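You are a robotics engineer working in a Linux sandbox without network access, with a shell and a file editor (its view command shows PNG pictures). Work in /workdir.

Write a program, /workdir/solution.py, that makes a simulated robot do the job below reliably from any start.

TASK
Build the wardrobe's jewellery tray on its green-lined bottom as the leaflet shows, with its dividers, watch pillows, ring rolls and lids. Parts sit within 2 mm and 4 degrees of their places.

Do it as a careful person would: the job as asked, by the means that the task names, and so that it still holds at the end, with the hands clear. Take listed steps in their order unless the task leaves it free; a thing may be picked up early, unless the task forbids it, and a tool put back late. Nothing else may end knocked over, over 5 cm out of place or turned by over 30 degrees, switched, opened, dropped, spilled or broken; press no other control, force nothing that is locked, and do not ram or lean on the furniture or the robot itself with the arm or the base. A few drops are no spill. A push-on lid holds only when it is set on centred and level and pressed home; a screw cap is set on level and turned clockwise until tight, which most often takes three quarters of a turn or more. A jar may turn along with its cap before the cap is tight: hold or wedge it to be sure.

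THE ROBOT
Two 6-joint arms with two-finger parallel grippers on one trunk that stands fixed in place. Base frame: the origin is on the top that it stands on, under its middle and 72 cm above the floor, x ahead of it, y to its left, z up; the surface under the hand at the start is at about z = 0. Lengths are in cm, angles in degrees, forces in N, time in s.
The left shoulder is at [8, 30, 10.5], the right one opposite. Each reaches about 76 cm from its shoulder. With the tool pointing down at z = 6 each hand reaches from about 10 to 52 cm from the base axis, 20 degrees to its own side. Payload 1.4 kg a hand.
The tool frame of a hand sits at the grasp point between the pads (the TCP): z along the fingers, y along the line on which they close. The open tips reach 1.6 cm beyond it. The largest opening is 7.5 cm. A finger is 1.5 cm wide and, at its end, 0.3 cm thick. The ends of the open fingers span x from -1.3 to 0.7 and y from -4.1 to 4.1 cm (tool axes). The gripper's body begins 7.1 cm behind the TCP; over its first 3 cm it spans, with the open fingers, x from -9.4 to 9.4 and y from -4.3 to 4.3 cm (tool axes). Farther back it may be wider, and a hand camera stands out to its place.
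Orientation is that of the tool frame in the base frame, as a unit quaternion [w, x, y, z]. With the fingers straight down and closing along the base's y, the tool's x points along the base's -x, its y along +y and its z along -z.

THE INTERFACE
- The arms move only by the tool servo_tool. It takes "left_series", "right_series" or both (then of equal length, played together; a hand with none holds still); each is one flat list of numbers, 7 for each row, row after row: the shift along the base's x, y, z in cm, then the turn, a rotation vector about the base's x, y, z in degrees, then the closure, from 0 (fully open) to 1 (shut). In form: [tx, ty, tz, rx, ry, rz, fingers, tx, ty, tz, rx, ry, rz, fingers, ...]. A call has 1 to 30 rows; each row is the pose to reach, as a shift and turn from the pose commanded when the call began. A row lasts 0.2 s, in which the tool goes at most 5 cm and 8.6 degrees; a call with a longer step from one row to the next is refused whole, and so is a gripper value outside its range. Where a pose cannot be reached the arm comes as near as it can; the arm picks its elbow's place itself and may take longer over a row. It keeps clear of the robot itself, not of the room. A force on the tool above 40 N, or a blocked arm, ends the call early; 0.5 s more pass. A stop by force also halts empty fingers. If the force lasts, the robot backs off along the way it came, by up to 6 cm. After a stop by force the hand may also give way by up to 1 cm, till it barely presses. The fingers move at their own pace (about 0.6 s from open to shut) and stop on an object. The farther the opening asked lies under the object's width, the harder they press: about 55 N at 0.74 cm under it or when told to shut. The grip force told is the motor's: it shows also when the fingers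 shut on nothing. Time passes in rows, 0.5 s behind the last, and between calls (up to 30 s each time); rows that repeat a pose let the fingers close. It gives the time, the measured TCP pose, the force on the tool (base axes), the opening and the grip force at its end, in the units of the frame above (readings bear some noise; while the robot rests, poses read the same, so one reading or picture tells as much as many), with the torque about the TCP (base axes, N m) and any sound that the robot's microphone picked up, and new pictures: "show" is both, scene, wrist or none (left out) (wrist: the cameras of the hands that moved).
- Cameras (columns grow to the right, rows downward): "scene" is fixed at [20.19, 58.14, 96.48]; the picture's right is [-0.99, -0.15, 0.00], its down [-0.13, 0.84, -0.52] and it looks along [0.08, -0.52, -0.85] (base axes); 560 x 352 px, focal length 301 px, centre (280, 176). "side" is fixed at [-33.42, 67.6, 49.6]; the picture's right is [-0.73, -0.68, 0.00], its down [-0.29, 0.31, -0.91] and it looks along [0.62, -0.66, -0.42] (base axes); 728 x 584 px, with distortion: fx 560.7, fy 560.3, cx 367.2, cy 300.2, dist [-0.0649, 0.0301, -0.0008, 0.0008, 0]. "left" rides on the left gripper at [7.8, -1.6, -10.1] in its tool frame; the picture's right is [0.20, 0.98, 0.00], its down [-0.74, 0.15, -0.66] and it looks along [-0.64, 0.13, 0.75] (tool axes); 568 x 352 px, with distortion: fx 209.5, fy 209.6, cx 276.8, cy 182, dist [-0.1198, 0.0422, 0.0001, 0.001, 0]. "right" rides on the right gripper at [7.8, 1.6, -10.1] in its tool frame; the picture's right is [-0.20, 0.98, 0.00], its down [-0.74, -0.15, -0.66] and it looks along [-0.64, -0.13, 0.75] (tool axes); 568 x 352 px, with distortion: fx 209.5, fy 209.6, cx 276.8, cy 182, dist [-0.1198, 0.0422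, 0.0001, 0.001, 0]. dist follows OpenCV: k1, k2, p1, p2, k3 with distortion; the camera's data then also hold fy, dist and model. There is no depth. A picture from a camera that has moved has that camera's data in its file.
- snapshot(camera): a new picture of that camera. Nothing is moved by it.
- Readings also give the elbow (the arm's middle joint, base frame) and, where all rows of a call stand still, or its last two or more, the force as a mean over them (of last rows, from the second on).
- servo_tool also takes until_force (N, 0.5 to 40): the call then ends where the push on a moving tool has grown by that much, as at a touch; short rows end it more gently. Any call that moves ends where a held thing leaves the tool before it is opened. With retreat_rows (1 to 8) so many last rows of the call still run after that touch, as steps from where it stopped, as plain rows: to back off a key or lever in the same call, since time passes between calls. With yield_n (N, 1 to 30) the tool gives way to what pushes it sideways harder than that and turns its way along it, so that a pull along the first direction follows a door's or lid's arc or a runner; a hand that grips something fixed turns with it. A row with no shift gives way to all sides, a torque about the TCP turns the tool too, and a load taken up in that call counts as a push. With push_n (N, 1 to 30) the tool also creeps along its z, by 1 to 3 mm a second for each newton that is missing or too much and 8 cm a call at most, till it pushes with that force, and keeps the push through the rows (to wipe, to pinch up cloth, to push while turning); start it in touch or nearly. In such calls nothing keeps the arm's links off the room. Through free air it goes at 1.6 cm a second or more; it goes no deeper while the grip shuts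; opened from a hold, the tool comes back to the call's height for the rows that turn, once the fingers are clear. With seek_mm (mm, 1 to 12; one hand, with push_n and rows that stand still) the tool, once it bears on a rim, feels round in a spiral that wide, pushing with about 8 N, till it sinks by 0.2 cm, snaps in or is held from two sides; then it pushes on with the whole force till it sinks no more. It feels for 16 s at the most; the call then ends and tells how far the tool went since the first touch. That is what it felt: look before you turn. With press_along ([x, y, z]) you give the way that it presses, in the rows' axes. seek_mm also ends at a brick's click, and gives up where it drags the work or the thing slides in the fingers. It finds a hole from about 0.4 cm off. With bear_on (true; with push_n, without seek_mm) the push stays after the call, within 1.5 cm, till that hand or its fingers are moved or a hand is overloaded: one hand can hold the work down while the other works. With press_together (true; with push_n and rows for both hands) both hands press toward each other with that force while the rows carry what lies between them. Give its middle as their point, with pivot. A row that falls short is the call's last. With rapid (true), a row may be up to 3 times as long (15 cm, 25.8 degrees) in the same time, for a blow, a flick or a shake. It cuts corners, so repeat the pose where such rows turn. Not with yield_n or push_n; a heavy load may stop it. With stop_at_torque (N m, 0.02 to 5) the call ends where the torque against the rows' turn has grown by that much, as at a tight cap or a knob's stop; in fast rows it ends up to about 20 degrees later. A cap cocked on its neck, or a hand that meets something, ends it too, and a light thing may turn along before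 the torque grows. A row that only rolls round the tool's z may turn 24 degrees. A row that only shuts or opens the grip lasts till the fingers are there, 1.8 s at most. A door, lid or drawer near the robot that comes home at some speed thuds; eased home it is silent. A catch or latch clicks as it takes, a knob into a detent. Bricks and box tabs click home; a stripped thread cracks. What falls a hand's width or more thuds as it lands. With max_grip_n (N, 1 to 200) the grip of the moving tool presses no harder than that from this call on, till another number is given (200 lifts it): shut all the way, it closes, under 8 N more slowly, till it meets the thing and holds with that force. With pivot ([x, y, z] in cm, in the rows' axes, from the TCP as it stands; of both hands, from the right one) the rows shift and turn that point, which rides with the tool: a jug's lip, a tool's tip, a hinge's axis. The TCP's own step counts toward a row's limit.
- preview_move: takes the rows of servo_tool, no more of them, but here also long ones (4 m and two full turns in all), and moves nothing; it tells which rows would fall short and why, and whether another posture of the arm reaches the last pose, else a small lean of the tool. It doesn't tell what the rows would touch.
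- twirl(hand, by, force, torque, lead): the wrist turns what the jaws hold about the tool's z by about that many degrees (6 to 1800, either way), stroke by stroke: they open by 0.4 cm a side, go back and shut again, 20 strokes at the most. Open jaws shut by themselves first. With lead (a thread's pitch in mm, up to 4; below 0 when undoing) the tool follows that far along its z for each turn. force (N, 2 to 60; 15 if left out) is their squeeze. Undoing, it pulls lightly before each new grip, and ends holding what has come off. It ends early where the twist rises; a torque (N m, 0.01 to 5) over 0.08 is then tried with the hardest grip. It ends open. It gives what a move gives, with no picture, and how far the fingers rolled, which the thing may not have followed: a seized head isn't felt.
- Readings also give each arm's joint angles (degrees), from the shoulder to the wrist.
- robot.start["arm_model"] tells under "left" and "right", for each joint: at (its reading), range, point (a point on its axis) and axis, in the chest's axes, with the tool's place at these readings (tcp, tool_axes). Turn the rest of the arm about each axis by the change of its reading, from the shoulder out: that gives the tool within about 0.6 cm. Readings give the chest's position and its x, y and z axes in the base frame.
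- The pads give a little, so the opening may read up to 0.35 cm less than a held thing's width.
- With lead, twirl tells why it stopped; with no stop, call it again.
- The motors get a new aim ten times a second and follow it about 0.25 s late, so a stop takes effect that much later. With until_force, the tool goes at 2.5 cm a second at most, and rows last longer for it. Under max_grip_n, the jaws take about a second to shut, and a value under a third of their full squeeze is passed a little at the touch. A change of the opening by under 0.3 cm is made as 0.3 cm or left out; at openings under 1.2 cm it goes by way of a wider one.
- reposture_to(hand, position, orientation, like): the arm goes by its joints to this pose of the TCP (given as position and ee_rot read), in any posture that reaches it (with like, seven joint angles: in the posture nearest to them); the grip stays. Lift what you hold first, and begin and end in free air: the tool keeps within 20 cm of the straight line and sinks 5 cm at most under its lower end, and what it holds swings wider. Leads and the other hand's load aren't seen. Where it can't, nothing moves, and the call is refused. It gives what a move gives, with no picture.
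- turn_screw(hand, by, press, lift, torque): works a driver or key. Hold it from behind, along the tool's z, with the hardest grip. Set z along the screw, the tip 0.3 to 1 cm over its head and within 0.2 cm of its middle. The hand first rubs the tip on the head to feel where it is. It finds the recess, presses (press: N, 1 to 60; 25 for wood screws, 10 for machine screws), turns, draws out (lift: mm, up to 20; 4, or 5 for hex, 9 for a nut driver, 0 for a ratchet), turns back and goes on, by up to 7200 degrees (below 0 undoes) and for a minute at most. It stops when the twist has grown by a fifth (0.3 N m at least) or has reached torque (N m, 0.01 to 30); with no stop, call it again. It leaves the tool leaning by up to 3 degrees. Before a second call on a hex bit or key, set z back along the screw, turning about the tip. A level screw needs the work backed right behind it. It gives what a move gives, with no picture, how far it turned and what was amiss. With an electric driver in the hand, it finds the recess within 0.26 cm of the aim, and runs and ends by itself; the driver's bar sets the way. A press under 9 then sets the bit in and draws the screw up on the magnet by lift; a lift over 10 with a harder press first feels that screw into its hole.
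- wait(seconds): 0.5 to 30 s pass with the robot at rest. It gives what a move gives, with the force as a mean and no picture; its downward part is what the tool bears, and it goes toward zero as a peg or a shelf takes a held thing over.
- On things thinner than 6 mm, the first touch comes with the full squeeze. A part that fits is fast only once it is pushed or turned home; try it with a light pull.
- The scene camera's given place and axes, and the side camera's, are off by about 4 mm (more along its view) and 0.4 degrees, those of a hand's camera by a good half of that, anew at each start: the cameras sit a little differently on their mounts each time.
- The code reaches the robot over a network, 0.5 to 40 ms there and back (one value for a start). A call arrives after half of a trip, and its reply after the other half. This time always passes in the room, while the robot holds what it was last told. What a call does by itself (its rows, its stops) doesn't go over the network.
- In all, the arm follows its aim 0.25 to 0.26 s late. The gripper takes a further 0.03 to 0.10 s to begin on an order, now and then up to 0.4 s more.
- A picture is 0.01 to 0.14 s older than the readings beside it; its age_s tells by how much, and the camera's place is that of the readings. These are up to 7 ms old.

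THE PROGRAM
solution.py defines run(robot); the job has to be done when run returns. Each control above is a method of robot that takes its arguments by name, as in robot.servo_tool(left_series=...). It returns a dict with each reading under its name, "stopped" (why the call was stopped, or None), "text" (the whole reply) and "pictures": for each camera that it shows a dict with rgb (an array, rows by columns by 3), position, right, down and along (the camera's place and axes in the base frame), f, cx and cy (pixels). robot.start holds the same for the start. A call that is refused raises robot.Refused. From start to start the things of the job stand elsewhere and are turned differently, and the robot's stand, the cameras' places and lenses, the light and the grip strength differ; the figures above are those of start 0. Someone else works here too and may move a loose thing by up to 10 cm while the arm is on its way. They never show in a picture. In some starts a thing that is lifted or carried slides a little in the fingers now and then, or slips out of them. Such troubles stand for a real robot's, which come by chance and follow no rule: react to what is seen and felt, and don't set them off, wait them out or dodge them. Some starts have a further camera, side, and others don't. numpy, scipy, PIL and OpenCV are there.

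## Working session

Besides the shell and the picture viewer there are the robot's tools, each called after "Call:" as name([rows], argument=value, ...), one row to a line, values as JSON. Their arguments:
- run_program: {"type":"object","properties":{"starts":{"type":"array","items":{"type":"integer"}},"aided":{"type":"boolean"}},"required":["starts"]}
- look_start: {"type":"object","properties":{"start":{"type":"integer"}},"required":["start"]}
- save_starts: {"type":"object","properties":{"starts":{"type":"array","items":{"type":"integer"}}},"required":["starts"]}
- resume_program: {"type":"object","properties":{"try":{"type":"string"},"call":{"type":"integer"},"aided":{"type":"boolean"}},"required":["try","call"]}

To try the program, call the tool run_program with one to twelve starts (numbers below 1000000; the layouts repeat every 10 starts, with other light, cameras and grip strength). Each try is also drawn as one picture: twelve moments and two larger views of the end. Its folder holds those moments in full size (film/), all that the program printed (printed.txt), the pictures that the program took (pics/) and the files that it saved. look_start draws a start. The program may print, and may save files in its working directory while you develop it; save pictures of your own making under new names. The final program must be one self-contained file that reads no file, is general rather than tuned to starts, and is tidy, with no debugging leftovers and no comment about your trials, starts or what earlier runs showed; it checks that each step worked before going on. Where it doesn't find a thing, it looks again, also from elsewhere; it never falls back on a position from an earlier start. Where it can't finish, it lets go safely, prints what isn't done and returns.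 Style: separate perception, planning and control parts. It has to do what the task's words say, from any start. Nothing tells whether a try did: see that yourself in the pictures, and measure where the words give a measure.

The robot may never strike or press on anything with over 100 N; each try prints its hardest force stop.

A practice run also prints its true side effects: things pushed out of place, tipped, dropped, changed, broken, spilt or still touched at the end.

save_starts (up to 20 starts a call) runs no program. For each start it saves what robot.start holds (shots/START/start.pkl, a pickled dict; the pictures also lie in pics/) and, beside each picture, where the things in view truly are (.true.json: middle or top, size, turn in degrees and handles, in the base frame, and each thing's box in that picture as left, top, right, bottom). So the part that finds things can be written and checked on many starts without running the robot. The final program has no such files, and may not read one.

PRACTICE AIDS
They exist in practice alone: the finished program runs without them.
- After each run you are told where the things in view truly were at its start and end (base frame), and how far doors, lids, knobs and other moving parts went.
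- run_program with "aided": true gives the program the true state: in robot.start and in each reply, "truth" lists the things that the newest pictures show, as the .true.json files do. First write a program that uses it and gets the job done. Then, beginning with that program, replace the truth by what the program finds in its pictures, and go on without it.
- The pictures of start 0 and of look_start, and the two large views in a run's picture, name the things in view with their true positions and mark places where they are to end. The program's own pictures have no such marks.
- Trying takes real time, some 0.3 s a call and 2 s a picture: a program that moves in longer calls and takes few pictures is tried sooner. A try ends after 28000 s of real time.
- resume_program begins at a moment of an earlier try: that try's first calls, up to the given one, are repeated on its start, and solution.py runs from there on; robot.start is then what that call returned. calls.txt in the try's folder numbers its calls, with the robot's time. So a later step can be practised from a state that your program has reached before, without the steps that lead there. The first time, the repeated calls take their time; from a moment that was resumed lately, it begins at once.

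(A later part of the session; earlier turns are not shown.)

```bash
cd /workdir && ls && wc -l src/*.py dev/*.py && cat build.py && cat src/00_head.py src/10_kit.py
```

```text
body.py
build.py
dev
exlib.py
exlib2.py
kin.py
pics
runs
shots
solution.py
src
start0
tmp
tools.py
   111 src/00_head.py
   183 src/10_kit.py
   124 src/20_arm_model.py
   212 src/30_pictures.py
   342 src/35_tracker.py
   251 src/40_finder.py
   312 src/50_planner.py
    96 src/60_arm.py
   204 src/70_job.py
    61 dev/aid.py
   172 dev/core0.py
     3 dev/cp.py
    40 dev/geom.py
    49 dev/hooks.py
     5 dev/lib.py
    12 dev/run_aided.py
    13 dev/run_survey.py
    18 dev/t1.py
    32 dev/t10.py
    11 dev/t11.py
    21 dev/t12.py
     7 dev/t13.py
     7 dev/t14.py
     9 dev/t15.py
    69 dev/t2.py
    30 dev/t3.py
    41 dev/t4.py
    22 dev/t5.py
    26 dev/t6.py
    26 dev/t7.py
    34 dev/t8.py
    15 dev/t9.py
     7 dev/v.py
  2565 total
import sys,glob; sys.path.insert(0,'/workdir')
src=''.join(open(f).read() for f in sorted(glob.glob('/workdir/src/[0-9]*.py')))
if len(sys.argv)>1:
    from tools import truth
    keep=('name','centre','yaw','tilt','foot_top_z')
    src+='\nALLTRUE=%r\n'%{s:[{k:t[k] for k in keep} for t in truth(s)+truth(s+10)] for s in range(10)}
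    src+='RESUME=%r\n'%(sys.argv[2] if len(sys.argv)>2 else None)
    src+=open('/workdir/dev/aid.py').read()+open('/workdir/dev/hooks.py').read()+open('/workdir/dev/%s.py'%sys.argv[1]).read()
compile(src,'solution.py','exec'); open('/workdir/solution.py','w').write(src)
"""Builds the jewellery tray with two arms.

The file has four parts: models (geometry, the kit, the arms), perception (finding and
tracking things in the pictures), planning (grasps and paths) and control (the moves
and the job). Lengths are in cm, angles in degrees, and poses are 4 x 4 matrices.
"""
import itertools
from collections import namedtuple
from functools import cached_property
from types import SimpleNamespace

import cv2
import numpy as np
from scipy import ndimage
from scipy.spatial import ConvexHull
from scipy.spatial.distance import cdist
from scipy.spatial.transform import Rotation

SIDES = ('left', 'right')
X, Y, Z = range(3)
norm = np.linalg.norm


class Trouble(Exception):
    """A step did not work out."""


def other_side(side):
    return SIDES[1 - SIDES.index(side)]


# ======================================================================================
# Models: poses
# ======================================================================================

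def rot(vector):
    return cv2.Rodrigues(np.radians(np.asarray(vector, float)))[0]


def rotvec(matrix):
    return Rotation.from_matrix(matrix).as_rotvec(degrees=True)


def pose(position=(0, 0, 0), rotation=np.eye(3)):
    T = np.eye(4)
    T[:3, :3], T[:3, 3] = rotation, position
    return T


def shift(x=0, y=0, z=0):
    return pose((x, y, z))


def turn(axis, angles):
    """The rotation about one axis, for one angle or for an array of them."""
    angles = np.radians(angles)
    i, j = (axis + 1) % 3, (axis + 2) % 3
    T = np.zeros(np.shape(angles) + (4, 4))
    T[..., axis, axis] = T[..., 3, 3] = 1
    T[..., i, i] = T[..., j, j] = np.cos(angles)
    T[..., j, i] = np.sin(angles)
    T[..., i, j] = -T[..., j, i]
    return T


def flat(x, y, z, yaw):
    return shift(x, y, z) @ turn(Z, yaw)


def inv(T):
    return np.linalg.inv(T)


def apply(T, points):
    return np.asarray(points, float) @ T[:3, :3].T + T[:3, 3]


def apply_each(poses, points):
    return points @ np.swapaxes(poses[..., :3, :3], -1, -2) + poses[..., None, :3, 3]


def nudge(T, step):
    """Shifts a pose and turns it about its own origin, both in its parent's axes."""
    return pose(T[:3, 3] + step[:3], rot(step[3:]) @ T[:3, :3])


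def difference(A, B):
    """The step that nudges pose B onto pose A."""
    return np.r_[A[:3, 3] - B[:3, 3], rotvec(A[:3, :3] @ B[:3, :3].T)]


def between(A, B, shares):
    """Poses on the straight way from A to B."""
    step = difference(B, A)
    return np.array([nudge(A, share * step) for share in shares])


def screws(axes, origin):
    """Turns a nudge in these axes about this origin into a twist about the base origin."""
    return np.block([[axes, np.radians(np.cross(origin, axes.T).T)], [np.zeros((3, 3)), axes]])


def heading(T):
    return np.degrees(np.arctan2(T[1, 0], T[0, 0]))


def grid(*axes):
    return np.array(list(itertools.product(*axes)), float)


DOWN = turn(Y, 180)


# ======================================================================================
# Models: the kit
# ======================================================================================

TABLE, WALNUT, GREEN, PINE, RED, CREAM, BRASS, UNKNOWN = range(8)


class Solid:
    """A convex piece of one material; a smooth one has no edges but its outline."""

    def __init__(self, cloud, material, smooth=False):
        hull = ConvexHull(cloud)
        self.material, self.smooth = material, smooth
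        self.cloud = hull.points[hull.vertices]
        self.planes = np.unique(hull.equations.round(5), axis=0)
        self.low, self.high = self.cloud.min(0), self.cloud.max(0)

    def distance(self, points):
        """How far points are outside a box or a wedge; below zero inside."""
        beyond = points @ self.planes[:, :3].T + self.planes[:, 3]
        return norm(np.maximum(beyond, 0), axis=-1) + np.minimum(beyond.max(-1), 0)


def box(x, y, z, material):
    """A box from three ranges; a single number is a size about the origin."""
    return Solid(grid(*[(-r / 2, r / 2) if np.isscalar(r) else r for r in (x, y, z)]), material)


def peg(x, y, rings, material):
    angles = np.linspace(0, 2 * np.pi, 16, endpoint=False)
    return Solid([(x + r * np.cos(a), y + r * np.sin(a), z) for r, z in rings for a in angles],
                 material, smooth=True)


def cushion(size, radius, material):
    corner = np.array([v for v in grid(*[(0, .42, 1)] * 3) if v.max() == 1])
    corner = np.array(size) / 2 - radius + radius * corner / norm(corner, axis=1)[:, None]
    cloud = np.vstack([corner * signs for signs in grid(*[(-1, 1)] * 3)])
    return Solid(cloud + (0, 0, size[Z] / 2), material, smooth=True)


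def between_cuts(length, cuts):
    """What is left of a length after cuts (middle, width) on both sides of its middle."""
    ends = sorted(s * middle + e * width / 2 for middle, width in cuts
                  for s in (-1, 1) for e in (-1, 1))
    ends = [-length / 2, *ends, length / 2]
    return list(zip(ends[::2], ends[1::2]))


class Shape:
    """Solids that form one thing, and fewer that bound it for the arms to keep clear of."""

    def __init__(self, solids, bounds=None):
        self.solids = solids
        self.low = np.min([s.low for s in solids], 0)
        self.high = np.max([s.high for s in solids], 0)
        self.size, self.middle = self.high - self.low, (self.high + self.low) / 2
        self.bounds = bounds or [box(*zip(self.low, self.high), UNKNOWN)]

    def distance(self, points):
        return np.min([bound.distance(points) for bound in self.bounds], 0)

    @cached_property
    def edges(self, spacing=.3):
        """Rows of point and step along those edges that the joined boxes still have."""
        boxes = [s for s in self.solids if len(s.cloud) == 8 and s.material != UNKNOWN]
        rows = [np.zeros((0, 6))]
        for solid, axis, corner in itertools.product(boxes, range(3), grid((0, 1), (0, 1))):
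            size, across = solid.high - solid.low, [(axis + 1) % 3, (axis + 2) % 3]
            if size[axis] < .2:
                continue
            count = max(2, int(size[axis] / spacing))
            step = np.eye(3)[axis] * size[axis] / count
            points = solid.low + np.outer(np.arange(count) + .5, step)
            points[:, across] += corner * size[across]
            around = np.full((4, count), -1)
            for materials, side in zip(around, ((-1, -1), (1, -1), (1, 1), (-1, 1))):
                probe = points.copy()
                probe[:, across] += .004 * np.array(side)
                for other in boxes:
                    materials[((probe > other.low) & (probe < other.high)).all(1)] = other.material
            a, b, c, d = around
            level = ((a == b) & (c == d)) | ((a == d) & (b == c))
            rows.append(np.c_[points, np.tile(step, (count, 1))][~level & (around.min(0) < 0)])
        return np.unique(np.vstack(rows).round(4), axis=0)

    def corners(self):
        return grid(*zip(self.low, self.high))

    @cached_property
    def skin(self):
        """Points on the edges of the bounding box."""
        corners = self.corners()
        return np.vstack([np.linspace(a, b, 2 + int(norm(a - b) / 1.2))
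                          for a, b in itertools.combinations(corners, 2) if (a != b).sum() == 1])


def wall(length, thickness, grooves):
    back, cut, front = -thickness / 2, thickness / 2 - .4, thickness / 2
    return [box(length, (back, cut), (0, 4.5), WALNUT)] + \
        [box(x, (cut, front), (0, 4.5), WALNUT) for x in between_cuts(length, grooves)]


def divider(length, notch_at, whole, notched):
    return [box(length, .6, whole, PINE)] + \
        [box(x, .6, notched, PINE) for x in between_cuts(length, [(notch_at, .68)])]


SLOTS, SLOT_FLOOR = (-6.75, -2.25, 2.25, 6.75), .9


def holder(length):
    """A plate with two combs; the boards stand in them along its x."""
    rails = [sorted(s * np.array([length / 2 - 2.3, length / 2 - .8])) for s in (-1, 1)]
    teeth = between_cuts(17.5, [(y, 1) for y in SLOTS if y > 0])
    plate = box(length, 17.5, (0, .6), PINE)
    return Shape([plate] + [box(x, 17.5, (.6, .9), PINE) for x in rails]
                 + [box(x, y, (.9, 2.1), PINE) for x in rails for y in teeth],
                 bounds=[plate] + [box(x, 17.5, (.6, 2.1), PINE) for x in rails])


FLOOR, WALL_TOP, DIVIDER_TOP = .8, 5.3, 4.4     # heights in the tray's frame
PINS = grid((-8.5, 8.5), (-8.9, 8.9), (FLOOR + 1,))

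BOTTOM, LONG_WALL, SHORT_WALL, LONG_DIVIDER, SHORT_DIVIDER, ROLL, PILLOW, LID = KIT = (
    'bottom', 'long wall', 'short wall', 'long divider', 'short divider', 'ring roll',
    'watch pillow', 'lid')
LONG_HOLDER, SHORT_HOLDER, LEAFLET = 'long holder', 'short holder', 'leaflet'
BOARDS = (LONG_WALL, SHORT_WALL, LONG_DIVIDER, SHORT_DIVIDER)
HELD_IN = dict(zip(BOARDS, (LONG_HOLDER, SHORT_HOLDER) * 2))

# Each origin is under the thing's middle; x is along its length and grooves face +y.
SHAPES = {kind: Shape(solids) for kind, solids in {
    BOTTOM: [box(27, 19, (0, FLOOR), WALNUT), box(23.7, 16.5, (FLOOR, FLOOR + .04), GREEN)]
    + [peg(x, y, [(.3, FLOOR), (.3, top - .15), (.18, top)], PINE) for x, y, top in PINS],
    LONG_WALL: wall(27, 1.2, [(12.4, 1.08), (4.2, .68)]),
    SHORT_WALL: wall(17.32, 1, [(2.9, .68)]),
    LONG_DIVIDER: divider(24.52, 4.2, (0, 1.8), (1.8, 3.6)),
    SHORT_DIVIDER: divider(17.32, 2.9, (1.8, 3.6), (0, 1.8)),
    ROLL: [cushion((7.6, 2.5, 3.2), .83, RED)],
    PILLOW: [cushion((7.2, 5, 3.8), 1.1, CREAM)],
    LID: [box(7.66, 4.95, (0, .4), WALNUT), box(8.3, 4.95, (.4, 1), WALNUT),
          peg(0, 0, [(.6, 1), (.6, 2.6)], BRASS)],
}.items()}
EASEL = [Solid([(x, y, z) for x in (-21, 21) for y, z in ((-11.75, 0), (11.75, 0), (8, 23.6),
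                                                          (11.75, 23.6))], UNKNOWN)]
SHAPES.update({LONG_HOLDER: holder(20), SHORT_HOLDER: holder(14), LEAFLET: Shape(EASEL, EASEL)})


def marks(*groups):
    return np.vstack([np.c_[grid(*where), np.tile(normal, (len(grid(*where)), 1))]
                      for *where, normal in groups])


# Points in the grooves, notches and holes that tell which way round a board is, each with the
# normal of its face.
MARKS = {
    LONG_WALL: marks(((-12.4, -4.2, 4.2, 12.4), (.6,), (.7, 2.2, 3.8), (0, 1, 0)),
                     ((-12.4, -4.2, 4.2, 12.4), (.42,), (4.5,), (0, 0, 1)),
                     ((-8.5, 8.5), (-.1, 0, .1), (0,), (0, 0, -1))),
    SHORT_WALL: marks(((-2.9, 2.9), (.5,), (.7, 2.2, 3.8), (0, 1, 0)),
                      ((-2.9, 2.9), (.32,), (4.5,), (0, 0, 1))),
    LONG_DIVIDER: marks(*[((-4.2, 4.2), (.3 * s,), (2.4, 3), (0, s, 0)) for s in (-1, 1)]),
    SHORT_DIVIDER: marks(*[((-2.9, 2.9), (.3 * s,), (.6, 1.2), (0, s, 0)) for s in (-1, 1)]),
}


def pair(x, y, z, yaw):
    return [flat(x, y, z, yaw), flat(-x, -y, z, yaw + 180)]


# The places in the tray's frame, in the leaflet's order.
PLACES = {
    LONG_WALL: pair(0, -8.9, FLOOR, 0),
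    SHORT_WALL: pair(12.4, 0, FLOOR, 90),
    LONG_DIVIDER: pair(0, -2.9, FLOOR, 0),
    SHORT_DIVIDER: pair(4.2, 0, FLOOR, 90),
    ROLL: pair(0, -1.28, FLOOR, 0),
    PILLOW: pair(8.2, 0, FLOOR, 0),
    LID: pair(0, -5.75, DIVIDER_TOP - .4, 0),
}
```

```bash
cd /workdir && cat src/20_arm_model.py src/30_pictures.py
```

```text
# ======================================================================================
# Models: the arms
# ======================================================================================

class Chain:
    """Nominal kinematics of an arm: a turret, three pitch joints, a wrist yaw and a roll."""

    def __init__(self, start, side):
        model, joints = start['arm_model'][side], [0, 1, 3, 4, 5, 6]
        mirror = -np.sign(model['axis'][0][Z])
        sense, zero = np.array([mirror, 1, 1, 1, mirror, mirror]), np.array([0, 0, 0, 0, 90, 0])
        at = zero + sense * (np.array(model['at'])[joints] - zero)
        self.limits = np.sort(zero + sense * (np.array(model['range'])[joints].T - zero), 0).T
        chest = np.array(start['chest position'])
        points = np.array(model['point'])[joints] + chest
        self.base = points[0] * (1, 1, 0)
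        turret = flat(*self.base, -at[0])
        _, shoulder, elbow, wrist, yaw_joint, _ = apply(inv(turret), points)
        along = rot((0, at[1:4].sum(), 0))[:, Z]
        self.shoulder = shoulder * (1, 0, 1)
        self.upper = norm(elbow - shoulder)
        self.fore = rot((0, -at[1:3].sum(), 0)) @ (elbow - wrist) * (-1, 0, -1)
        self.neck = (yaw_joint - wrist) @ along
        centre = apply(turret, wrist + self.neck * along)
        self.tool = np.array(model['tool_axes']) @ (model['tcp'] + chest - centre)

    def links(self, q):
        """The frames of the six joints and of the tool, for one posture or many."""
        q = np.moveaxis(np.asarray(q, float), -1, 0)
        steps = (pose(self.base) @ turn(Z, -q[0]), pose(self.shoulder) @ turn(Y, q[1]),
                 shift(z=self.upper) @ turn(Y, q[2]), pose(self.fore) @ turn(Y, q[3]),
                 shift(z=self.neck) @ turn(X, 90 - q[4]), turn(Z, -q[5]), pose(self.tool))
        return list(itertools.accumulate(steps, np.matmul))

    def forward(self, q):
        return self.links(q)[-1]

    def inverse(self, T):
        """The elbow-up joint angles for tool poses; NaN where they are out of reach."""
        wrist = T[..., :3, 3] - T[..., :3, :3] @ self.tool - self.base
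        azimuth = np.degrees(np.arctan2(wrist[..., Y], wrist[..., X]))
        R = turn(Z, -azimuth) @ T
        pitch = np.arctan2(R[..., 0, 2], R[..., 2, 2]) % (2 * np.pi)
        out = np.hypot(wrist[..., X], wrist[..., Y]) - self.shoulder[X] - self.neck * np.sin(pitch)
        up = wrist[..., Z] - self.shoulder[Z] - self.neck * np.cos(pitch)
        a, b = self.upper, norm(self.fore)
        with np.errstate(invalid='ignore'):
            bend = np.arccos((out ** 2 + up ** 2 - a * a - b * b) / (2 * a * b))
        lift = np.arctan2(out, up) - np.arctan2(b * np.sin(bend), a + b * np.cos(bend))
        elbow = bend - np.arctan2(self.fore[X], self.fore[Z])
        yaw = np.arccos(np.clip(-R[..., 1, 2], -1, 1))
        roll = -np.arctan2(R[..., 1, 0], R[..., 1, 1])
        angles = (-np.radians(azimuth), lift, elbow, pitch - lift - elbow, yaw, roll)
        return np.degrees(np.stack(angles, -1))

    def margin(self, q):
        """How far postures are from a joint limit, or from having the wrist over the base."""
        room = np.minimum(q - self.limits[:, 0], self.limits[:, 1] - q).min(-1)
        out = self.links(q * (0, 1, 1, 1, 1, 1))[4][..., X, 3] - self.base[X]
        return np.nan_to_num(np.minimum(room, 3 * (out - 9)), nan=-90)

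    def balls(self, q):
        """Centres of the balls of LINK_BALLS, for one posture or many."""
        frames = np.stack(self.links(q), -3)[..., LINK_BALLS[:, 0].astype(int), :3, :]
        return (frames[..., :3] @ LINK_BALLS[:, 1:4, None])[..., 0] + frames[..., 3]


def row_of_balls(link, start, end, radius, count):
    return np.c_[np.full(count, link), np.linspace(start, end, count), np.full(count, radius)]


# Balls that enclose an arm behind its fingers: link, centre in that link's frame, radius.
LINK_BALLS = np.vstack([
    row_of_balls(0, (0, 0, 2.5), (1, 0, 9), 5.3, 3),
    row_of_balls(1, (0, 0, 4), (0, 0, 20), 4.2, 5),
    row_of_balls(2, (0, 0, 0), (-5, 0, 3), 5.5, 2),
    row_of_balls(2, (-6, 0, 7), (-6, 0, 21), 3.8, 5),
    row_of_balls(3, (0, 0, 0), (0, 0, 7), 5, 3),
    row_of_balls(4, (-6, 0, 0), (0, 0, 3), 4.6, 2),
    row_of_balls(6, (-6.5, -2.2, -10), (-6.5, 2.2, -10), 3.4, 2),
    row_of_balls(6, (-2.5, -2.2, -10), (-2.5, 2.2, -10), 3.4, 2),
    row_of_balls(6, (1.5, 0, -12), (5, 0, -12), 2.2, 2),
    row_of_balls(6, (8, 0, -11), (8, 0, -11), 3.4, 1),
])
BALL_RADII = LINK_BALLS[:, 4]
MAST_BALLS = np.vstack([(0, 0, 2, 6), row_of_balls(0, (0, 0, 7), (-12, 0, 48), 4, 10)[:, 1:]])

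# Cuts through a finger in the tool frame: z, least x, greatest x, thickness.
FINGER_CUTS = ((1.55, -.8, .6, .22), (-2, -3.3, .9, .6), (-5.5, -5, 1.2, 2.4),
               (-7.3, -5.5, 1.2, 2.4))
FINGERTIP = FINGER_CUTS[0][0]
FULL_OPENING = 7.5
RAISED = np.array([0, -22, 98, 72, 90, 0.])     # a posture with the hand high and drawn in


def finger_points(opening):
    """Points on the outline of both fingers, in the tool frame."""
    points = []
    for a, b in zip(FINGER_CUTS, FINGER_CUTS[1:-1]):
        for z, low, high, thickness in np.linspace(a, b, 4, endpoint=False):
            outer = opening / 2 + thickness
            across = np.linspace(low, high, 2 + int((high - low) / .8))
            points.append(grid(across, (-outer, outer), (z,)))
    return np.vstack(points)


def gripper_shape(side, opening, grow=.25):
    """What the gripper hides from a camera, drawn slightly too large."""
    mirror = 1 if side == 'left' else -1
    solids = [Solid([(x, sign * (opening / 2 + y), z + grow) for z, low, high, thickness in cuts
                     for x in (low - grow, high + grow) for y in (-.6 * grow, thickness + grow)],
                    UNKNOWN)
              for sign in (-1, 1) for cuts in zip(FINGER_CUTS, FINGER_CUTS[1:])]
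    rack = mirror * (opening / 2 + np.array([-3.8, 2]))
    solids.append(Solid(grid((-1.5, .7), rack, (-8, -6.1)), UNKNOWN))
    solids.append(Solid(grid((-9, .1), (-5.8 * mirror, 5.4 * mirror), (-14, -6.9)), UNKNOWN))
    return Shape(solids)


def read_pose(reply, side):
    w, x, y, z = reply[side + '_ee_rot']
    return pose(reply[side + '_position'], Rotation.from_quat((x, y, z, w)).as_matrix())


# ======================================================================================
# Perception: pictures
# ======================================================================================

# Colours as shares of the bare table's: brightness L, warmth R - B and tint R + B - 2 G.
# Each row: mean and spread of L; then, for warmth and tint, value at L = 0, slope and spread.
COLOURS = np.array([
    (.9, .25, .03, -.02, .05, 0, 0, .016),            # TABLE
    (.41, .2, .222, .05, .055, -.012, .127, .022),    # WALNUT
    (.5, .13, -.036, 0, .035, -.09, -.25, .04),       # GREEN
    (.7, .3, .28, .183, .06, -.071, .015, .025),      # PINE
    (.39, .16, .255, .353, .07, .325, .434, .08),     # RED
    (.96, .3, .105, .157, .032, -.032, -.005, .016),  # CREAM
    (.6, .35, .377, .359, .08, -.053, -.204, .04),    # BRASS
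    (.18, .13, .035, 0, .035, 0, .02, .018),          # UNKNOWN, mostly the gripper's black
], np.float32)


def material_odds(light, warmth, tint):
    odds = np.dstack([np.exp(-.5 * (((light - l0) / ls) ** 2 + ((warmth - w0 - w1 * light) / ws) ** 2
                                    + ((tint - t0 - t1 * light) / ts) ** 2)) / (ls * ws * ts)
                      for l0, ls, w0, w1, ws, t0, t1, ts in COLOURS])
    return odds / (odds.sum(2, keepdims=True) + 5)


def sample(image, uv):
    """The image's channels at pixel positions of shape (rows, columns, 2)."""
    parts = [cv2.remap(np.ascontiguousarray(image[..., i:i + 4]), uv.astype(np.float32), None,
                       cv2.INTER_LINEAR, borderMode=cv2.BORDER_REPLICATE)
             for i in range(0, image.shape[2], 4)]
    return np.dstack(parts)


def camera_pose(picture):
    u, _, v = np.linalg.svd(np.array([picture['right'], picture['down'], picture['along']]).T)
    return pose(picture['position'], u @ v)


class View:
    """A picture with its lens, its pose and, for each pixel, the odds of each material."""

    def __init__(self, picture, whites):
        self.rgb = picture['rgb'].astype(np.float32)
        self.size = np.array(self.rgb.shape[1::-1])
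        self.pose = camera_pose(picture)
        self.focal = np.array([picture['f'], picture.get('fy', picture['f'])], float)
        self.centre = np.array([picture['cx'], picture['cy']]) - .5
        self.distortion = np.array(picture.get('dist', np.zeros(5)), float)
        smooth = cv2.GaussianBlur(self.rgb, (0, 0), .6)
        red, green, blue = cv2.split(smooth / self.table_colour(smooth, whites))
        self.warmth = red - blue
        self.materials = material_odds((red + green + blue) / 3, self.warmth, red + blue - 2 * green)

    def table_colour(self, image, whites):
        """The bare table's colour: the bluest common grey where the table should be. Its hue
        is pooled with that in the camera's earlier pictures, to which it is added."""
        uv, depth = self.project(grid(np.arange(3, 55, 1.), np.arange(-55, 55, 1.), (0,)))
        u, v = uv[self.inside(uv) & (depth > 1)].astype(int).T
        seen = image[v, u]
        hue = seen / (seen.mean(1, keepdims=True) + 1)
        grey = (seen.mean(1) > 100) & (np.abs(hue - 1) < .11).all(1)
        if grey.sum() > 60:
            warmth = hue[grey, 0] - hue[grey, 2]
            whites.append(np.median(seen[grey][warmth < np.percentile(warmth, 20) + .04], 0))
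        known = np.array(whites or [(180, 180, 180)], np.float32)
        return np.median(known / known.mean(1, keepdims=True), 0) * known[-1].mean()

    def project(self, points):
        local = (points - self.pose[:3, 3]) @ self.pose[:3, :3]
        x, y = np.moveaxis(np.clip(local[..., :2] / np.maximum(local[..., 2:], 1e-3), -3, 3), -1, 0)
        k1, k2, p1, p2, k3 = self.distortion
        r = x * x + y * y
        gain = 1 + r * (k1 + r * (k2 + r * k3))
        bent = np.stack([x * gain + 2 * p1 * x * y + p2 * (r + 2 * x * x),
                         y * gain + 2 * p2 * x * y + p1 * (r + 2 * y * y)], -1)
        return bent * self.focal + self.centre, local[..., 2]

    def rays(self, uv):
        """The rays through pixels, each as long as one unit of depth."""
        lens = np.array([[self.focal[0], 0, self.centre[0]], [0, self.focal[1], self.centre[1]],
                         [0, 0, 1]])
        xy = cv2.undistortPointsIter(np.ascontiguousarray(uv, float).reshape(-1, 1, 2), lens,
                                     self.distortion, None, None, (3, 20, 1e-7)).reshape(-1, 2)
        return np.c_[xy, np.ones(len(xy))] @ self.pose[:3, :3].T

    def slopes(self, edges):
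        """How far edge points move across their edges, in pixels, for a cm along each base axis."""
        return np.stack([((self.project(edges.point + d)[0] - edges.uv) * edges.across).sum(1)
                         for d in 1e-3 * np.eye(3)], 1) / 1e-3

    def inside(self, uv, border=1):
        return ((uv > border) & (uv < self.size - 1 - border)).all(-1)

    def hide(self, scene, stride=6):
        """Marks the pixels that the things of a scene cover, and some around them."""
        uv = np.moveaxis(np.mgrid[:self.size[1]:stride, :self.size[0]:stride][::-1], 0, -1) + stride / 2
        covered = cast(self.pose[:3, 3], self.rays(uv), scene)[2].reshape(uv.shape[:2]) >= 0
        self.clear = ~ndimage.binary_dilation(covered).repeat(stride, 0).repeat(stride, 1)

    def shows(self, points):
        """Whether points are in the picture and not hidden."""
        uv, depth = self.project(points)
        u, v = np.moveaxis(np.clip(uv, 0, self.size - 1).astype(int), -1, 0)
        return self.inside(uv) & (depth > 2) & self.clear[v, u]


# What a camera may see: placed shapes, and balls (x, y, z, radius) that only hide things.
Scene = namedtuple('Scene', 'things balls')


def cast(origin, rays, scene):
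    """What rays meet first: depth, index of the thing, material and normal."""
    count = len(rays)
    depth, normal = np.full(count, 1e4), np.zeros((count, 3))
    thing, material = np.full(count, -1), np.full(count, -1)
    for index, (shape, T) in enumerate(scene.things):
        start, local = apply(inv(T), origin), rays @ T[:3, :3] + 1e-9
        a, b = (shape.low - start) / local, (shape.high - start) / local
        enter, leave = np.minimum(a, b).max(1), np.maximum(a, b).min(1)
        near = np.flatnonzero((enter < leave) & (leave > 0) & (enter < depth))
        for solid in shape.solids if len(near) else ():
            slope = local[near] @ solid.planes[:, :3].T + 1e-12
            reach = -(solid.planes[:, :3] @ start + solid.planes[:, 3]) / slope
            entries = np.where(slope < 0, reach, -1e9)
            enter, leave = entries.max(1), np.where(slope > 0, reach, 1e9).min(1)
            met = (enter < leave) & (enter > 0) & (enter < depth[near])
            hit = near[met]
            depth[hit], thing[hit], material[hit] = enter[met], index, solid.material
            normal[hit] = 0 if solid.smooth else \
                solid.planes[entries[met].argmax(1), :3] @ T[:3, :3].T
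    centres, lengths = scene.balls[:, :3] - origin, (rays ** 2).sum(1)[:, None]
    closest = rays @ centres.T / lengths
    within = (centres ** 2).sum(1) - closest ** 2 * lengths < scene.balls[:, 3] ** 2
    hidden = (within & (closest > 0) & (closest < depth[:, None])).any(1)
    depth[hidden], thing[hidden], material[hidden] = 0, -1, UNKNOWN
    return depth, thing, material, normal


def outline(view, shape, T):
    """Rows of point, step and smoothness along a thing's edges and curved outlines."""
    rows = [np.c_[shape.edges, np.zeros(len(shape.edges))]]
    for solid in shape.solids:
        seen = apply(inv(view.pose) @ T, solid.cloud) if solid.smooth else None
        if seen is not None and seen[:, Z].min() > 1:
            order = cv2.convexHull((seen[:, :2] / seen[:, 2:]).astype(np.float32),
                                   returnPoints=False)[:, 0]
            for a, b in zip(solid.cloud[order], solid.cloud[np.roll(order, -1)]):
                count = max(1, int(norm(b - a) / .3))
                step = (b - a) / count
                rows.append(np.c_[a + np.outer(np.arange(count) + .5, step),
                                  np.tile([*step, 1], (count, 1))])
    return np.vstack(rows)


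def expected_edges(view, scene, count):
    """The edge points of the scene's first things that should show in a view."""
    rows = [np.zeros((0, 10))]
    for index, (shape, T) in enumerate(scene.things[:count]):
        edge = outline(view, shape, T)
        points = apply(T, edge[:, :3])
        uv, depth = view.project(points)
        step = 10 * (view.project(points + .1 * edge[:, 3:6] @ T[:3, :3].T)[0] - uv)
        length = norm(step, axis=1) + 1e-9
        thinned = np.diff(np.floor(np.cumsum(np.minimum(length / 3, 1))), prepend=0) > 0
        keep = (depth > 2) & view.inside(uv, 4) & (length > .2) & thinned
        rows.append(np.c_[np.full(len(uv), index), points, uv, step[:, ::-1] * (-1, 1)
                          / length[:, None], depth, edge[:, 6]][keep])
    rows = np.vstack(rows)
    if not len(rows):
        return None
    owner, uv, across, depth = rows[:, 0].astype(int), rows[:, 4:6], rows[:, 6:8], rows[:, 8]
    probes = uv[:, None] + np.array([-2.2, -.3, .3, 2.2])[:, None] * across[:, None]
    met, thing, material, normal = [a.reshape(len(rows), 4, *a.shape[1:]) for a in
                                    cast(view.pose[:3, 3], view.rays(probes), scene)]
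    slack = np.where(rows[:, 9] > 0, 1.2, .15 + .012 * depth)
    own = ((thing == owner[:, None]) & (np.abs(met - depth[:, None]) < slack[:, None]))[:, 1:3]
    alike = (np.diff(material) == 0) & (np.abs(np.diff(normal, axis=1)).sum(2) < .3)
    shows = own.any(1) & (met[:, 1:3].min(1) > depth - slack) & ~alike[:, 1] \
        & (material != UNKNOWN).all(1)
    lit = (normal[:, ::3, Z] > .7) & (thing[:, ::3] == owner[:, None])
    same = material[:, 0] == material[:, 3]
    worth = np.where(alike[:, 0] & alike[:, 2], 1, .15) * np.where(same & ~lit.any(1), .15, 1) \
        * np.where(rows[:, 3] < .45, .15, 1)
    edges = dict(owner=owner, point=rows[:, 1:4], uv=uv, across=across, depth=depth, worth=worth,
                 material=material[:, ::3], brighter=same * np.diff(lit.astype(int))[:, 0])
    return SimpleNamespace(**{k: v[shows] for k, v in edges.items()}) if shows.any() else None


def edge_scores(view, edges, reach):
    """Looks across each expected edge in steps of half a pixel. Gives for each step how well
    the picture shows this edge there (0 to 1), and the exact offset at which it does."""
    half = int(2 * reach) + 4
    offsets = np.arange(-half, half + 1) / 2
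    line = edges.uv[:, None] + offsets[:, None] * edges.across[:, None]
    along = (edges.across[:, ::-1] * (1, -1))[:, None]
    profile = sum(sample(view.rgb, line + d * along) for d in (-1, 0, 1)) / 3
    slope = norm(profile[:, 3:-1] - profile[:, 1:-3] + .7 * (profile[:, 4:] - profile[:, :-4]),
                 axis=2) / 2.4
    a, b, c = slope[:, 1:-3], slope[:, 2:-2], slope[:, 3:-1]
    odds, rows = sample(view.materials, line), np.arange(len(line))
    before, after = (np.where(this[:, None] >= 0, odds[rows, :, this], 1 - odds[rows, :, other])
                     for this, other in (edges.material.T, edges.material.T[::-1]))
    light = profile.sum(2) + 1
    contrast = (light[:, 8:] - light[:, :-8]) / (light[:, 8:] + light[:, :-8])
    score = ((b >= a) & (b > c) & (b > 3.5)) * b / (b + 12) \
        * (.08 + before[:, :-8]) * (.08 + after[:, 8:]) \
        * np.where(contrast * edges.brighter[:, None] < 0, .15, 1)
    peak = np.clip(.25 * (a - c) / np.minimum(a - 2 * b + c, -1e-6), -.5, .5)
    exact = offsets[4:-4] + peak + .39 * contrast       # blur moves edges to their dark side
    return np.minimum(1, score / .3), exact
```

```bash
cd /workdir && cat src/35_tracker.py
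```

```text
# ======================================================================================
# Perception: tracking the things, the hands and the cameras in one Kalman filter
# ======================================================================================

class Frame:
    """A pose that is estimated relative to its parent's."""

    def __init__(self, tracker, value, spread, parent=None):
        self.value, self.parent = value, parent
        self.slot = tracker.enrol(self, spread)

    def moved(self, value, step):
        return nudge(value, step)

    @property
    def pose(self):
        return self.parent.pose @ self.value if self.parent else self.value

    def jacobian(self, size):
        """The frame's twist about the base origin for a change of each state."""
        J = self.parent.jacobian(size) if self.parent else np.zeros((6, size))
        axes = self.parent.pose[:3, :3] if self.parent else np.eye(3)
        J[:, self.slot] += screws(axes, self.pose[:3, 3])
        return J


class Body(Frame):
    """A thing in the room."""

    def __init__(self, tracker, kind, value, spread):
        super().__init__(tracker, value, spread)
        self.kind, self.shape, self.place = kind, SHAPES[kind], None
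        tracker.bodies.append(self)

    @property
    def middle(self):
        return apply(self.pose, self.shape.middle)


class Hand(Frame):
    """Where a tool truly is: the motors' readings, corrected by errors that are estimated."""
    BASE, OFFSET, SAG, PLAY = slice(0, 6), slice(6, 12), slice(12, 15), slice(15, 21)
    PLAY_SPREAD = np.array([.13, .07, .07, .08, .1, .12])

    def __init__(self, tracker, start, side):
        spread = np.r_[1, 1, .4, .8, .8, .8, [2] * 6, [.6] * 3, self.PLAY_SPREAD]
        super().__init__(tracker, np.zeros(len(spread)), spread)
        self.side, self.chain = side, Chain(start, side)
        self.joints = self.chain.inverse(read_pose(start, side))
        self.opening = start[side + '_gripper_width']

    def moved(self, value, step):
        return value + step

    def levers(self, q):
        """How far the hand's weight is out from each pitch joint, in arm lengths."""
        links = self.chain.links(q * (0, 1, 1, 1, 1, 1))
        weight = links[5][..., X, 3] + 3 * links[5][..., X, Z]
        return np.stack([weight - link[..., X, 3] for link in links[1:4]], -1) / 30

    def bend(self, q):
        """How far the joints lie from their readings, but for their play."""
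        return self.value[self.OFFSET] + (self.value[self.SAG] * self.levers(q)) @ np.eye(6)[1:4]

    def stand(self):
        """How the whole arm is displaced."""
        return nudge(pose(self.chain.base), self.value[self.BASE]) @ pose(-self.chain.base)

    def true_joints(self):
        return self.joints + self.bend(self.joints) + self.value[self.PLAY]

    @property
    def pose(self):
        return self.stand() @ self.chain.forward(self.true_joints())

    def readings_for(self, poses):
        """The joint readings at which the tool truly has these poses."""
        q = self.chain.inverse(inv(self.stand()) @ poses)
        return q - self.bend(q - self.value[self.OFFSET])

    def pose_at(self, q):
        """The true tool pose at joint readings."""
        return self.stand() @ self.chain.forward(q + self.bend(q))

    def balls_at(self, q):
        return apply(self.stand(), self.chain.balls(q + self.bend(q)))

    def jacobian(self, size):
        links = self.stand() @ np.array(self.chain.links(self.true_joints())[:6])
        axes = links[range(6), :3, (Z, Y, Y, Y, X, Z)] * np.array([-1, 1, 1, 1, -1, -1])[:, None]
        joints = np.c_[np.radians(np.cross(links[:, :3, 3], axes)), axes].T
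        J = np.zeros((6, size))
        J[:, self.slot] = np.c_[screws(np.eye(3), links[0, :3, 3]), joints,
                                joints[:, 1:4] * self.levers(self.joints), joints]
        return J


class Support(namedtuple('Support', 'expected share')):
    """How many edge points of a body a view should show, and the share that it does."""

    @property
    def poor(self):
        return self.share < .35


def best_shift(scores, start, basis, rng):
    """The mix of the basis' columns, each with a unit prior, that moves edge points from
    their start offsets onto the best scores. Narrows down a cloud of random mixes."""
    rows, middle = np.arange(len(scores))[:, None], scores.shape[1] // 2
    cloud = 1.4 * rng.normal(size=(basis.shape[1], 1500))
    sizes = norm(basis, axis=0) / np.sqrt(len(scores)) + 1e-6
    for blur in np.geomspace(max(1, .3 * norm(sizes)), .8, 4):
        width = int(6 * blur)
        bell = np.exp(-.5 * (np.arange(-width, width + 1) / (2 * blur)) ** 2)
        smooth = ndimage.grey_dilation(np.log(scores + 1e-3), structure=np.log(bell)[None])
        where = np.rint(middle + 2 * (start[:, None] + basis @ cloud)).astype(int)
        merit = np.exp(smooth)[rows, np.clip(where, 0, 2 * middle)].sum(0) \
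            / np.sqrt(len(scores)) - .15 * (cloud ** 2).sum(0)
        elite = cloud[:, np.argsort(-merit)[:30]]
        spread = np.minimum(.6, .7 * blur / sizes)[:, None]
        cloud = np.c_[elite, np.tile(elite, 20) + spread * rng.normal(size=(len(elite), 600))]
    return elite[:, 0]


class Tracker:
    """Fits the models of all things to the edges in each new picture."""

    def __init__(self, start):
        self.covariance, self.frames, self.bodies = np.zeros((0, 0)), [], []
        self.hands = {side: Hand(self, start, side) for side in SIDES}
        self.cameras, self.lenses, self.whites = {}, {}, {}
        for name, picture in start['pictures'].items():
            if name in SIDES:
                mount = inv(read_pose(start, name)) @ camera_pose(picture)
                self.cameras[name] = Frame(self, mount, [.2] * 3 + [.25] * 3, self.hands[name])
                lens = self.lenses[name] = View(picture, [])
                lens.pose = np.eye(4)
                lens.hide(Scene([(gripper_shape(name, FULL_OPENING), inv(mount))], np.zeros((0, 4))))
            else:
                self.cameras[name] = Frame(self, camera_pose(picture), [.5] * 3 + [.35] * 3)

    @property
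    def size(self):
        return len(self.covariance)

    def all(self, kind):
        return [body for body in self.bodies if body.kind == kind]

    def enrol(self, frame, spread):
        slot = slice(self.size, self.size + len(spread))
        self.frames.append(frame)
        self.covariance = np.pad(self.covariance, (0, len(spread)))
        self.loosen(slot, spread)
        return slot

    def loosen(self, slot, spread):
        """Adds doubt to some states."""
        self.covariance[slot, slot] += np.diag(np.square(spread, dtype=float))

    def forget(self, slot, spread):
        """Drops all that was known of some states."""
        self.covariance[slot, :] = self.covariance[:, slot] = 0
        self.loosen(slot, spread)

    def put(self, body, value, spread, parent=None):
        """Starts anew from a guess at a body's pose."""
        body.value, body.parent = value, parent
        self.forget(body.slot, spread)

    def attach(self, body, parent, spread):
        """Lets a body move with another frame from now on, or with none."""
        old, T = body.jacobian(self.size), body.pose
        body.parent, body.value = parent, inv(parent.pose) @ T if parent else T
        carried = body.jacobian(self.size)
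        own = carried[:, body.slot].copy()
        carried[:, body.slot] = 0
        change = np.eye(self.size)
        change[body.slot] = np.linalg.solve(own, old - carried)
        self.covariance = change @ self.covariance @ change.T
        self.loosen(body.slot, spread)

    def let_slip(self, body, amount):
        """Adds the doubt that a held part has slid along the pads or swung between them."""
        ways = np.c_[np.eye(6)[:, (X, Z)], 6 * np.r_[np.radians(np.cross((0, 1, 0), body.value[:3, 3])),
                                                     0, 1, 0]]
        self.covariance[body.slot, body.slot] += amount ** 2 * ways @ ways.T

    def follow(self, reply, loaded=False):
        """Takes in the readings after a move."""
        self.assume({side: (hand.chain.inverse(read_pose(reply, side)), reply[side + '_gripper_width'])
                     for side, hand in self.hands.items()}, loaded)

    def stance(self):
        return {side: (hand.joints, hand.opening) for side, hand in self.hands.items()}

    def assume(self, stance, loaded=False):
        """Sets the joints and openings of both hands; each move adds doubt."""
        for side, hand in self.hands.items():
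            travel = np.abs(stance[side][0] - hand.joints).max()
            hand.joints, hand.opening = stance[side]
            if travel > .1:
                offset, play = (slice(hand.slot.start + part.start, hand.slot.start + part.stop)
                                for part in (hand.OFFSET, hand.PLAY))
                self.loosen(offset, np.full(6, .012 * np.sqrt(travel)))
                self.forget(play, hand.PLAY_SPREAD * (2.5 if loaded else 1))
                hand.value[hand.PLAY] = 0

    def relative_rows(self, body, other, points, directions):
        """How points of a body move along directions against another frame, for each state."""
        J = body.jacobian(self.size) - (other.jacobian(self.size) if other else 0)
        return np.c_[directions, np.radians(np.cross(points, directions))] @ J

    def doubt(self, body, other, point):
        """The standard deviation of a point of a body against another frame, per base axis."""
        J = self.relative_rows(body, other, np.tile(apply(body.pose, point), (3, 1)), np.eye(3))
        return np.sqrt(np.diag(J @ self.covariance @ J.T))

    def constrain(self, body, other, points, axis, level, spread):
        """Takes in that points of a body lie at a level on an axis of another frame."""
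        frame = other.pose if other else np.eye(4)
        points = apply(body.pose, points)
        J = self.relative_rows(body, other, points, np.tile(frame[:3, axis], (len(points), 1)))
        error = apply(inv(frame), points)[:, axis] - level
        gain = self.covariance @ J.T @ inv(J @ self.covariance @ J.T + spread ** 2 * np.eye(len(J)))
        self.set_state(self.state(), -gain @ error)
        self.covariance -= gain @ J @ self.covariance

    def state(self):
        return [frame.value for frame in self.frames]

    def set_state(self, state, step):
        for frame, value in zip(self.frames, state):
            frame.value = frame.moved(value, step[frame.slot])

    def scene(self, camera, bodies):
        """Some bodies, then the robot as it stands."""
        things, balls = [(body.shape, body.pose) for body in bodies], []
        for side, hand in self.hands.items():
            things.append((gripper_shape(side, hand.opening), hand.pose))
            arm = np.c_[hand.balls_at(hand.joints), BALL_RADII]
            balls.append(arm[LINK_BALLS[:, 0] < 3] if side == camera else arm)
        return Scene(things, np.vstack(balls + [MAST_BALLS]))

    def view(self, camera, picture):
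        view = View(picture, self.whites.setdefault(camera, []))
        view.camera, view.pose = camera, self.cameras[camera].pose
        view.stance, view.robot = self.stance(), self.scene(camera, ())
        return view

    def linearise(self, view):
        """The edges to expect in a view, and how each state would move them, in pixels."""
        camera = self.cameras[view.camera]
        view.pose = camera.pose
        edges = expected_edges(view, self.scene(view.camera, self.bodies), len(self.bodies))
        if edges is None:
            return None, None
        slopes, J = view.slopes(edges), np.zeros((len(edges.uv), self.size))
        for index in np.unique(edges.owner):
            own = edges.owner == index
            J[own] = self.relative_rows(self.bodies[index], camera, edges.point[own], slopes[own])
        return edges, J

    def search(self, view):
        """A first step for a view: the camera and then each doubtful body is tried in many
        poses, and takes the one that meets the most edges."""
        step, rng = np.zeros(self.size), np.random.default_rng(0)
        edges, J = self.linearise(view)
        if edges is None:
            return step
        doubt = np.sqrt(np.maximum(((J @ self.covariance) * J).sum(1), 0))
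        reach = int(np.clip(3 * np.percentile(doubt, 98), 3, 40))
        scores = edge_scores(view, edges, reach)[0].astype(np.float32)
        camera = self.cameras[view.camera]
        frames = [camera.parent] * bool(camera.parent) + [camera]
        groups = [(np.r_[tuple(f.slot for f in frames)], edges.worth > .5)]
        groups += [(np.r_[body.slot], (edges.worth > .5) & (edges.owner == index))
                   for index, body in enumerate(self.bodies)]
        for states, rows in groups:
            values, vectors = np.linalg.eigh(self.covariance[np.ix_(states, states)])
            root = vectors * np.sqrt(np.maximum(values, 0))
            if rows.sum() < 6:
                continue
            u, sizes, v = np.linalg.svd(J[rows][:, states] @ root, full_matrices=False)
            if norm(sizes) / np.sqrt(rows.sum()) > 1:
                best = best_shift(scores[rows], J[rows] @ step, (u * sizes)[:, :6], rng)
                step[states] += root @ v[:6].T @ best
        return step

    def observe(self, view):
        """Fits everything to a view. Tells for each body how many edge points should show
        and what share of them does."""
        for body in self.bodies:
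            self.loosen(body.slot, [.004] * 3 + [.02] * 3)
        state, prior, step = self.state(), self.covariance, self.search(view)
        support = {body: Support(0, 0) for body in self.bodies}
        for reach in (4, 2.5, 2):
            self.set_state(state, step)
            edges, J = self.linearise(view)
            if edges is None:
                self.set_state(state, 0 * step)
                return support
            scores, exact = edge_scores(view, edges, reach)
            best = np.arange(len(J)), (scores * np.exp(-.8 * (exact / reach) ** 2)).argmax(1)
            trust, target = scores[best], exact[best] + J @ step
            believed = np.array([reach > 2 or not s.poor for s in support.values()])[edges.owner]
            weight = trust * edges.worth * believed / (1 if view.camera in SIDES else 6)
            for tolerance in np.geomspace(.7 * reach, .7, 4):
                weighted = J.T * (weight / (1 + ((J @ step - target) / tolerance) ** 2) ** 2)
                gain = np.linalg.solve(np.eye(self.size) + prior @ (weighted @ J), prior)
                step = gain @ (weighted @ target)
            edges.met = np.minimum(1, 2 * trust) * np.exp(-.5 * (J @ step - target) ** 2)
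            for index, body in enumerate(self.bodies):
                worth = edges.worth * (edges.owner == index)
                support[body] = Support(worth.sum(), worth @ edges.met / max(worth.sum(), 1e-9))
        self.set_state(state, step)
        self.covariance = (gain + gain.T) / 2
        for body, seen in support.items():
            if body.parent is None and body.kind != BOTTOM and seen.expected > 5:
                self.loosen(body.slot, max(0, .75 - seen.share) * np.array([.6, .6, 0, 0, 0, 3]))
        view.pose, view.edges = self.cameras[view.camera].pose, edges
        return support

    def review(self, views):
        """Fits everything to earlier views, those that show the most first."""
        now, supports = self.stance(), {}

        def worth(view):
            self.assume(view.stance)
            edges = self.linearise(view)[0]
            return view.camera not in SIDES, 0 if edges is None else edges.worth.sum()

        kept = self.covariance.copy()
        order = sorted(views, key=worth, reverse=True)
        self.covariance = kept
        for view in order:
            self.assume(view.stance)
            supports[view] = self.observe(view)
            view.robot = self.scene(view.camera, ())
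        self.assume(now)
        return supports
```

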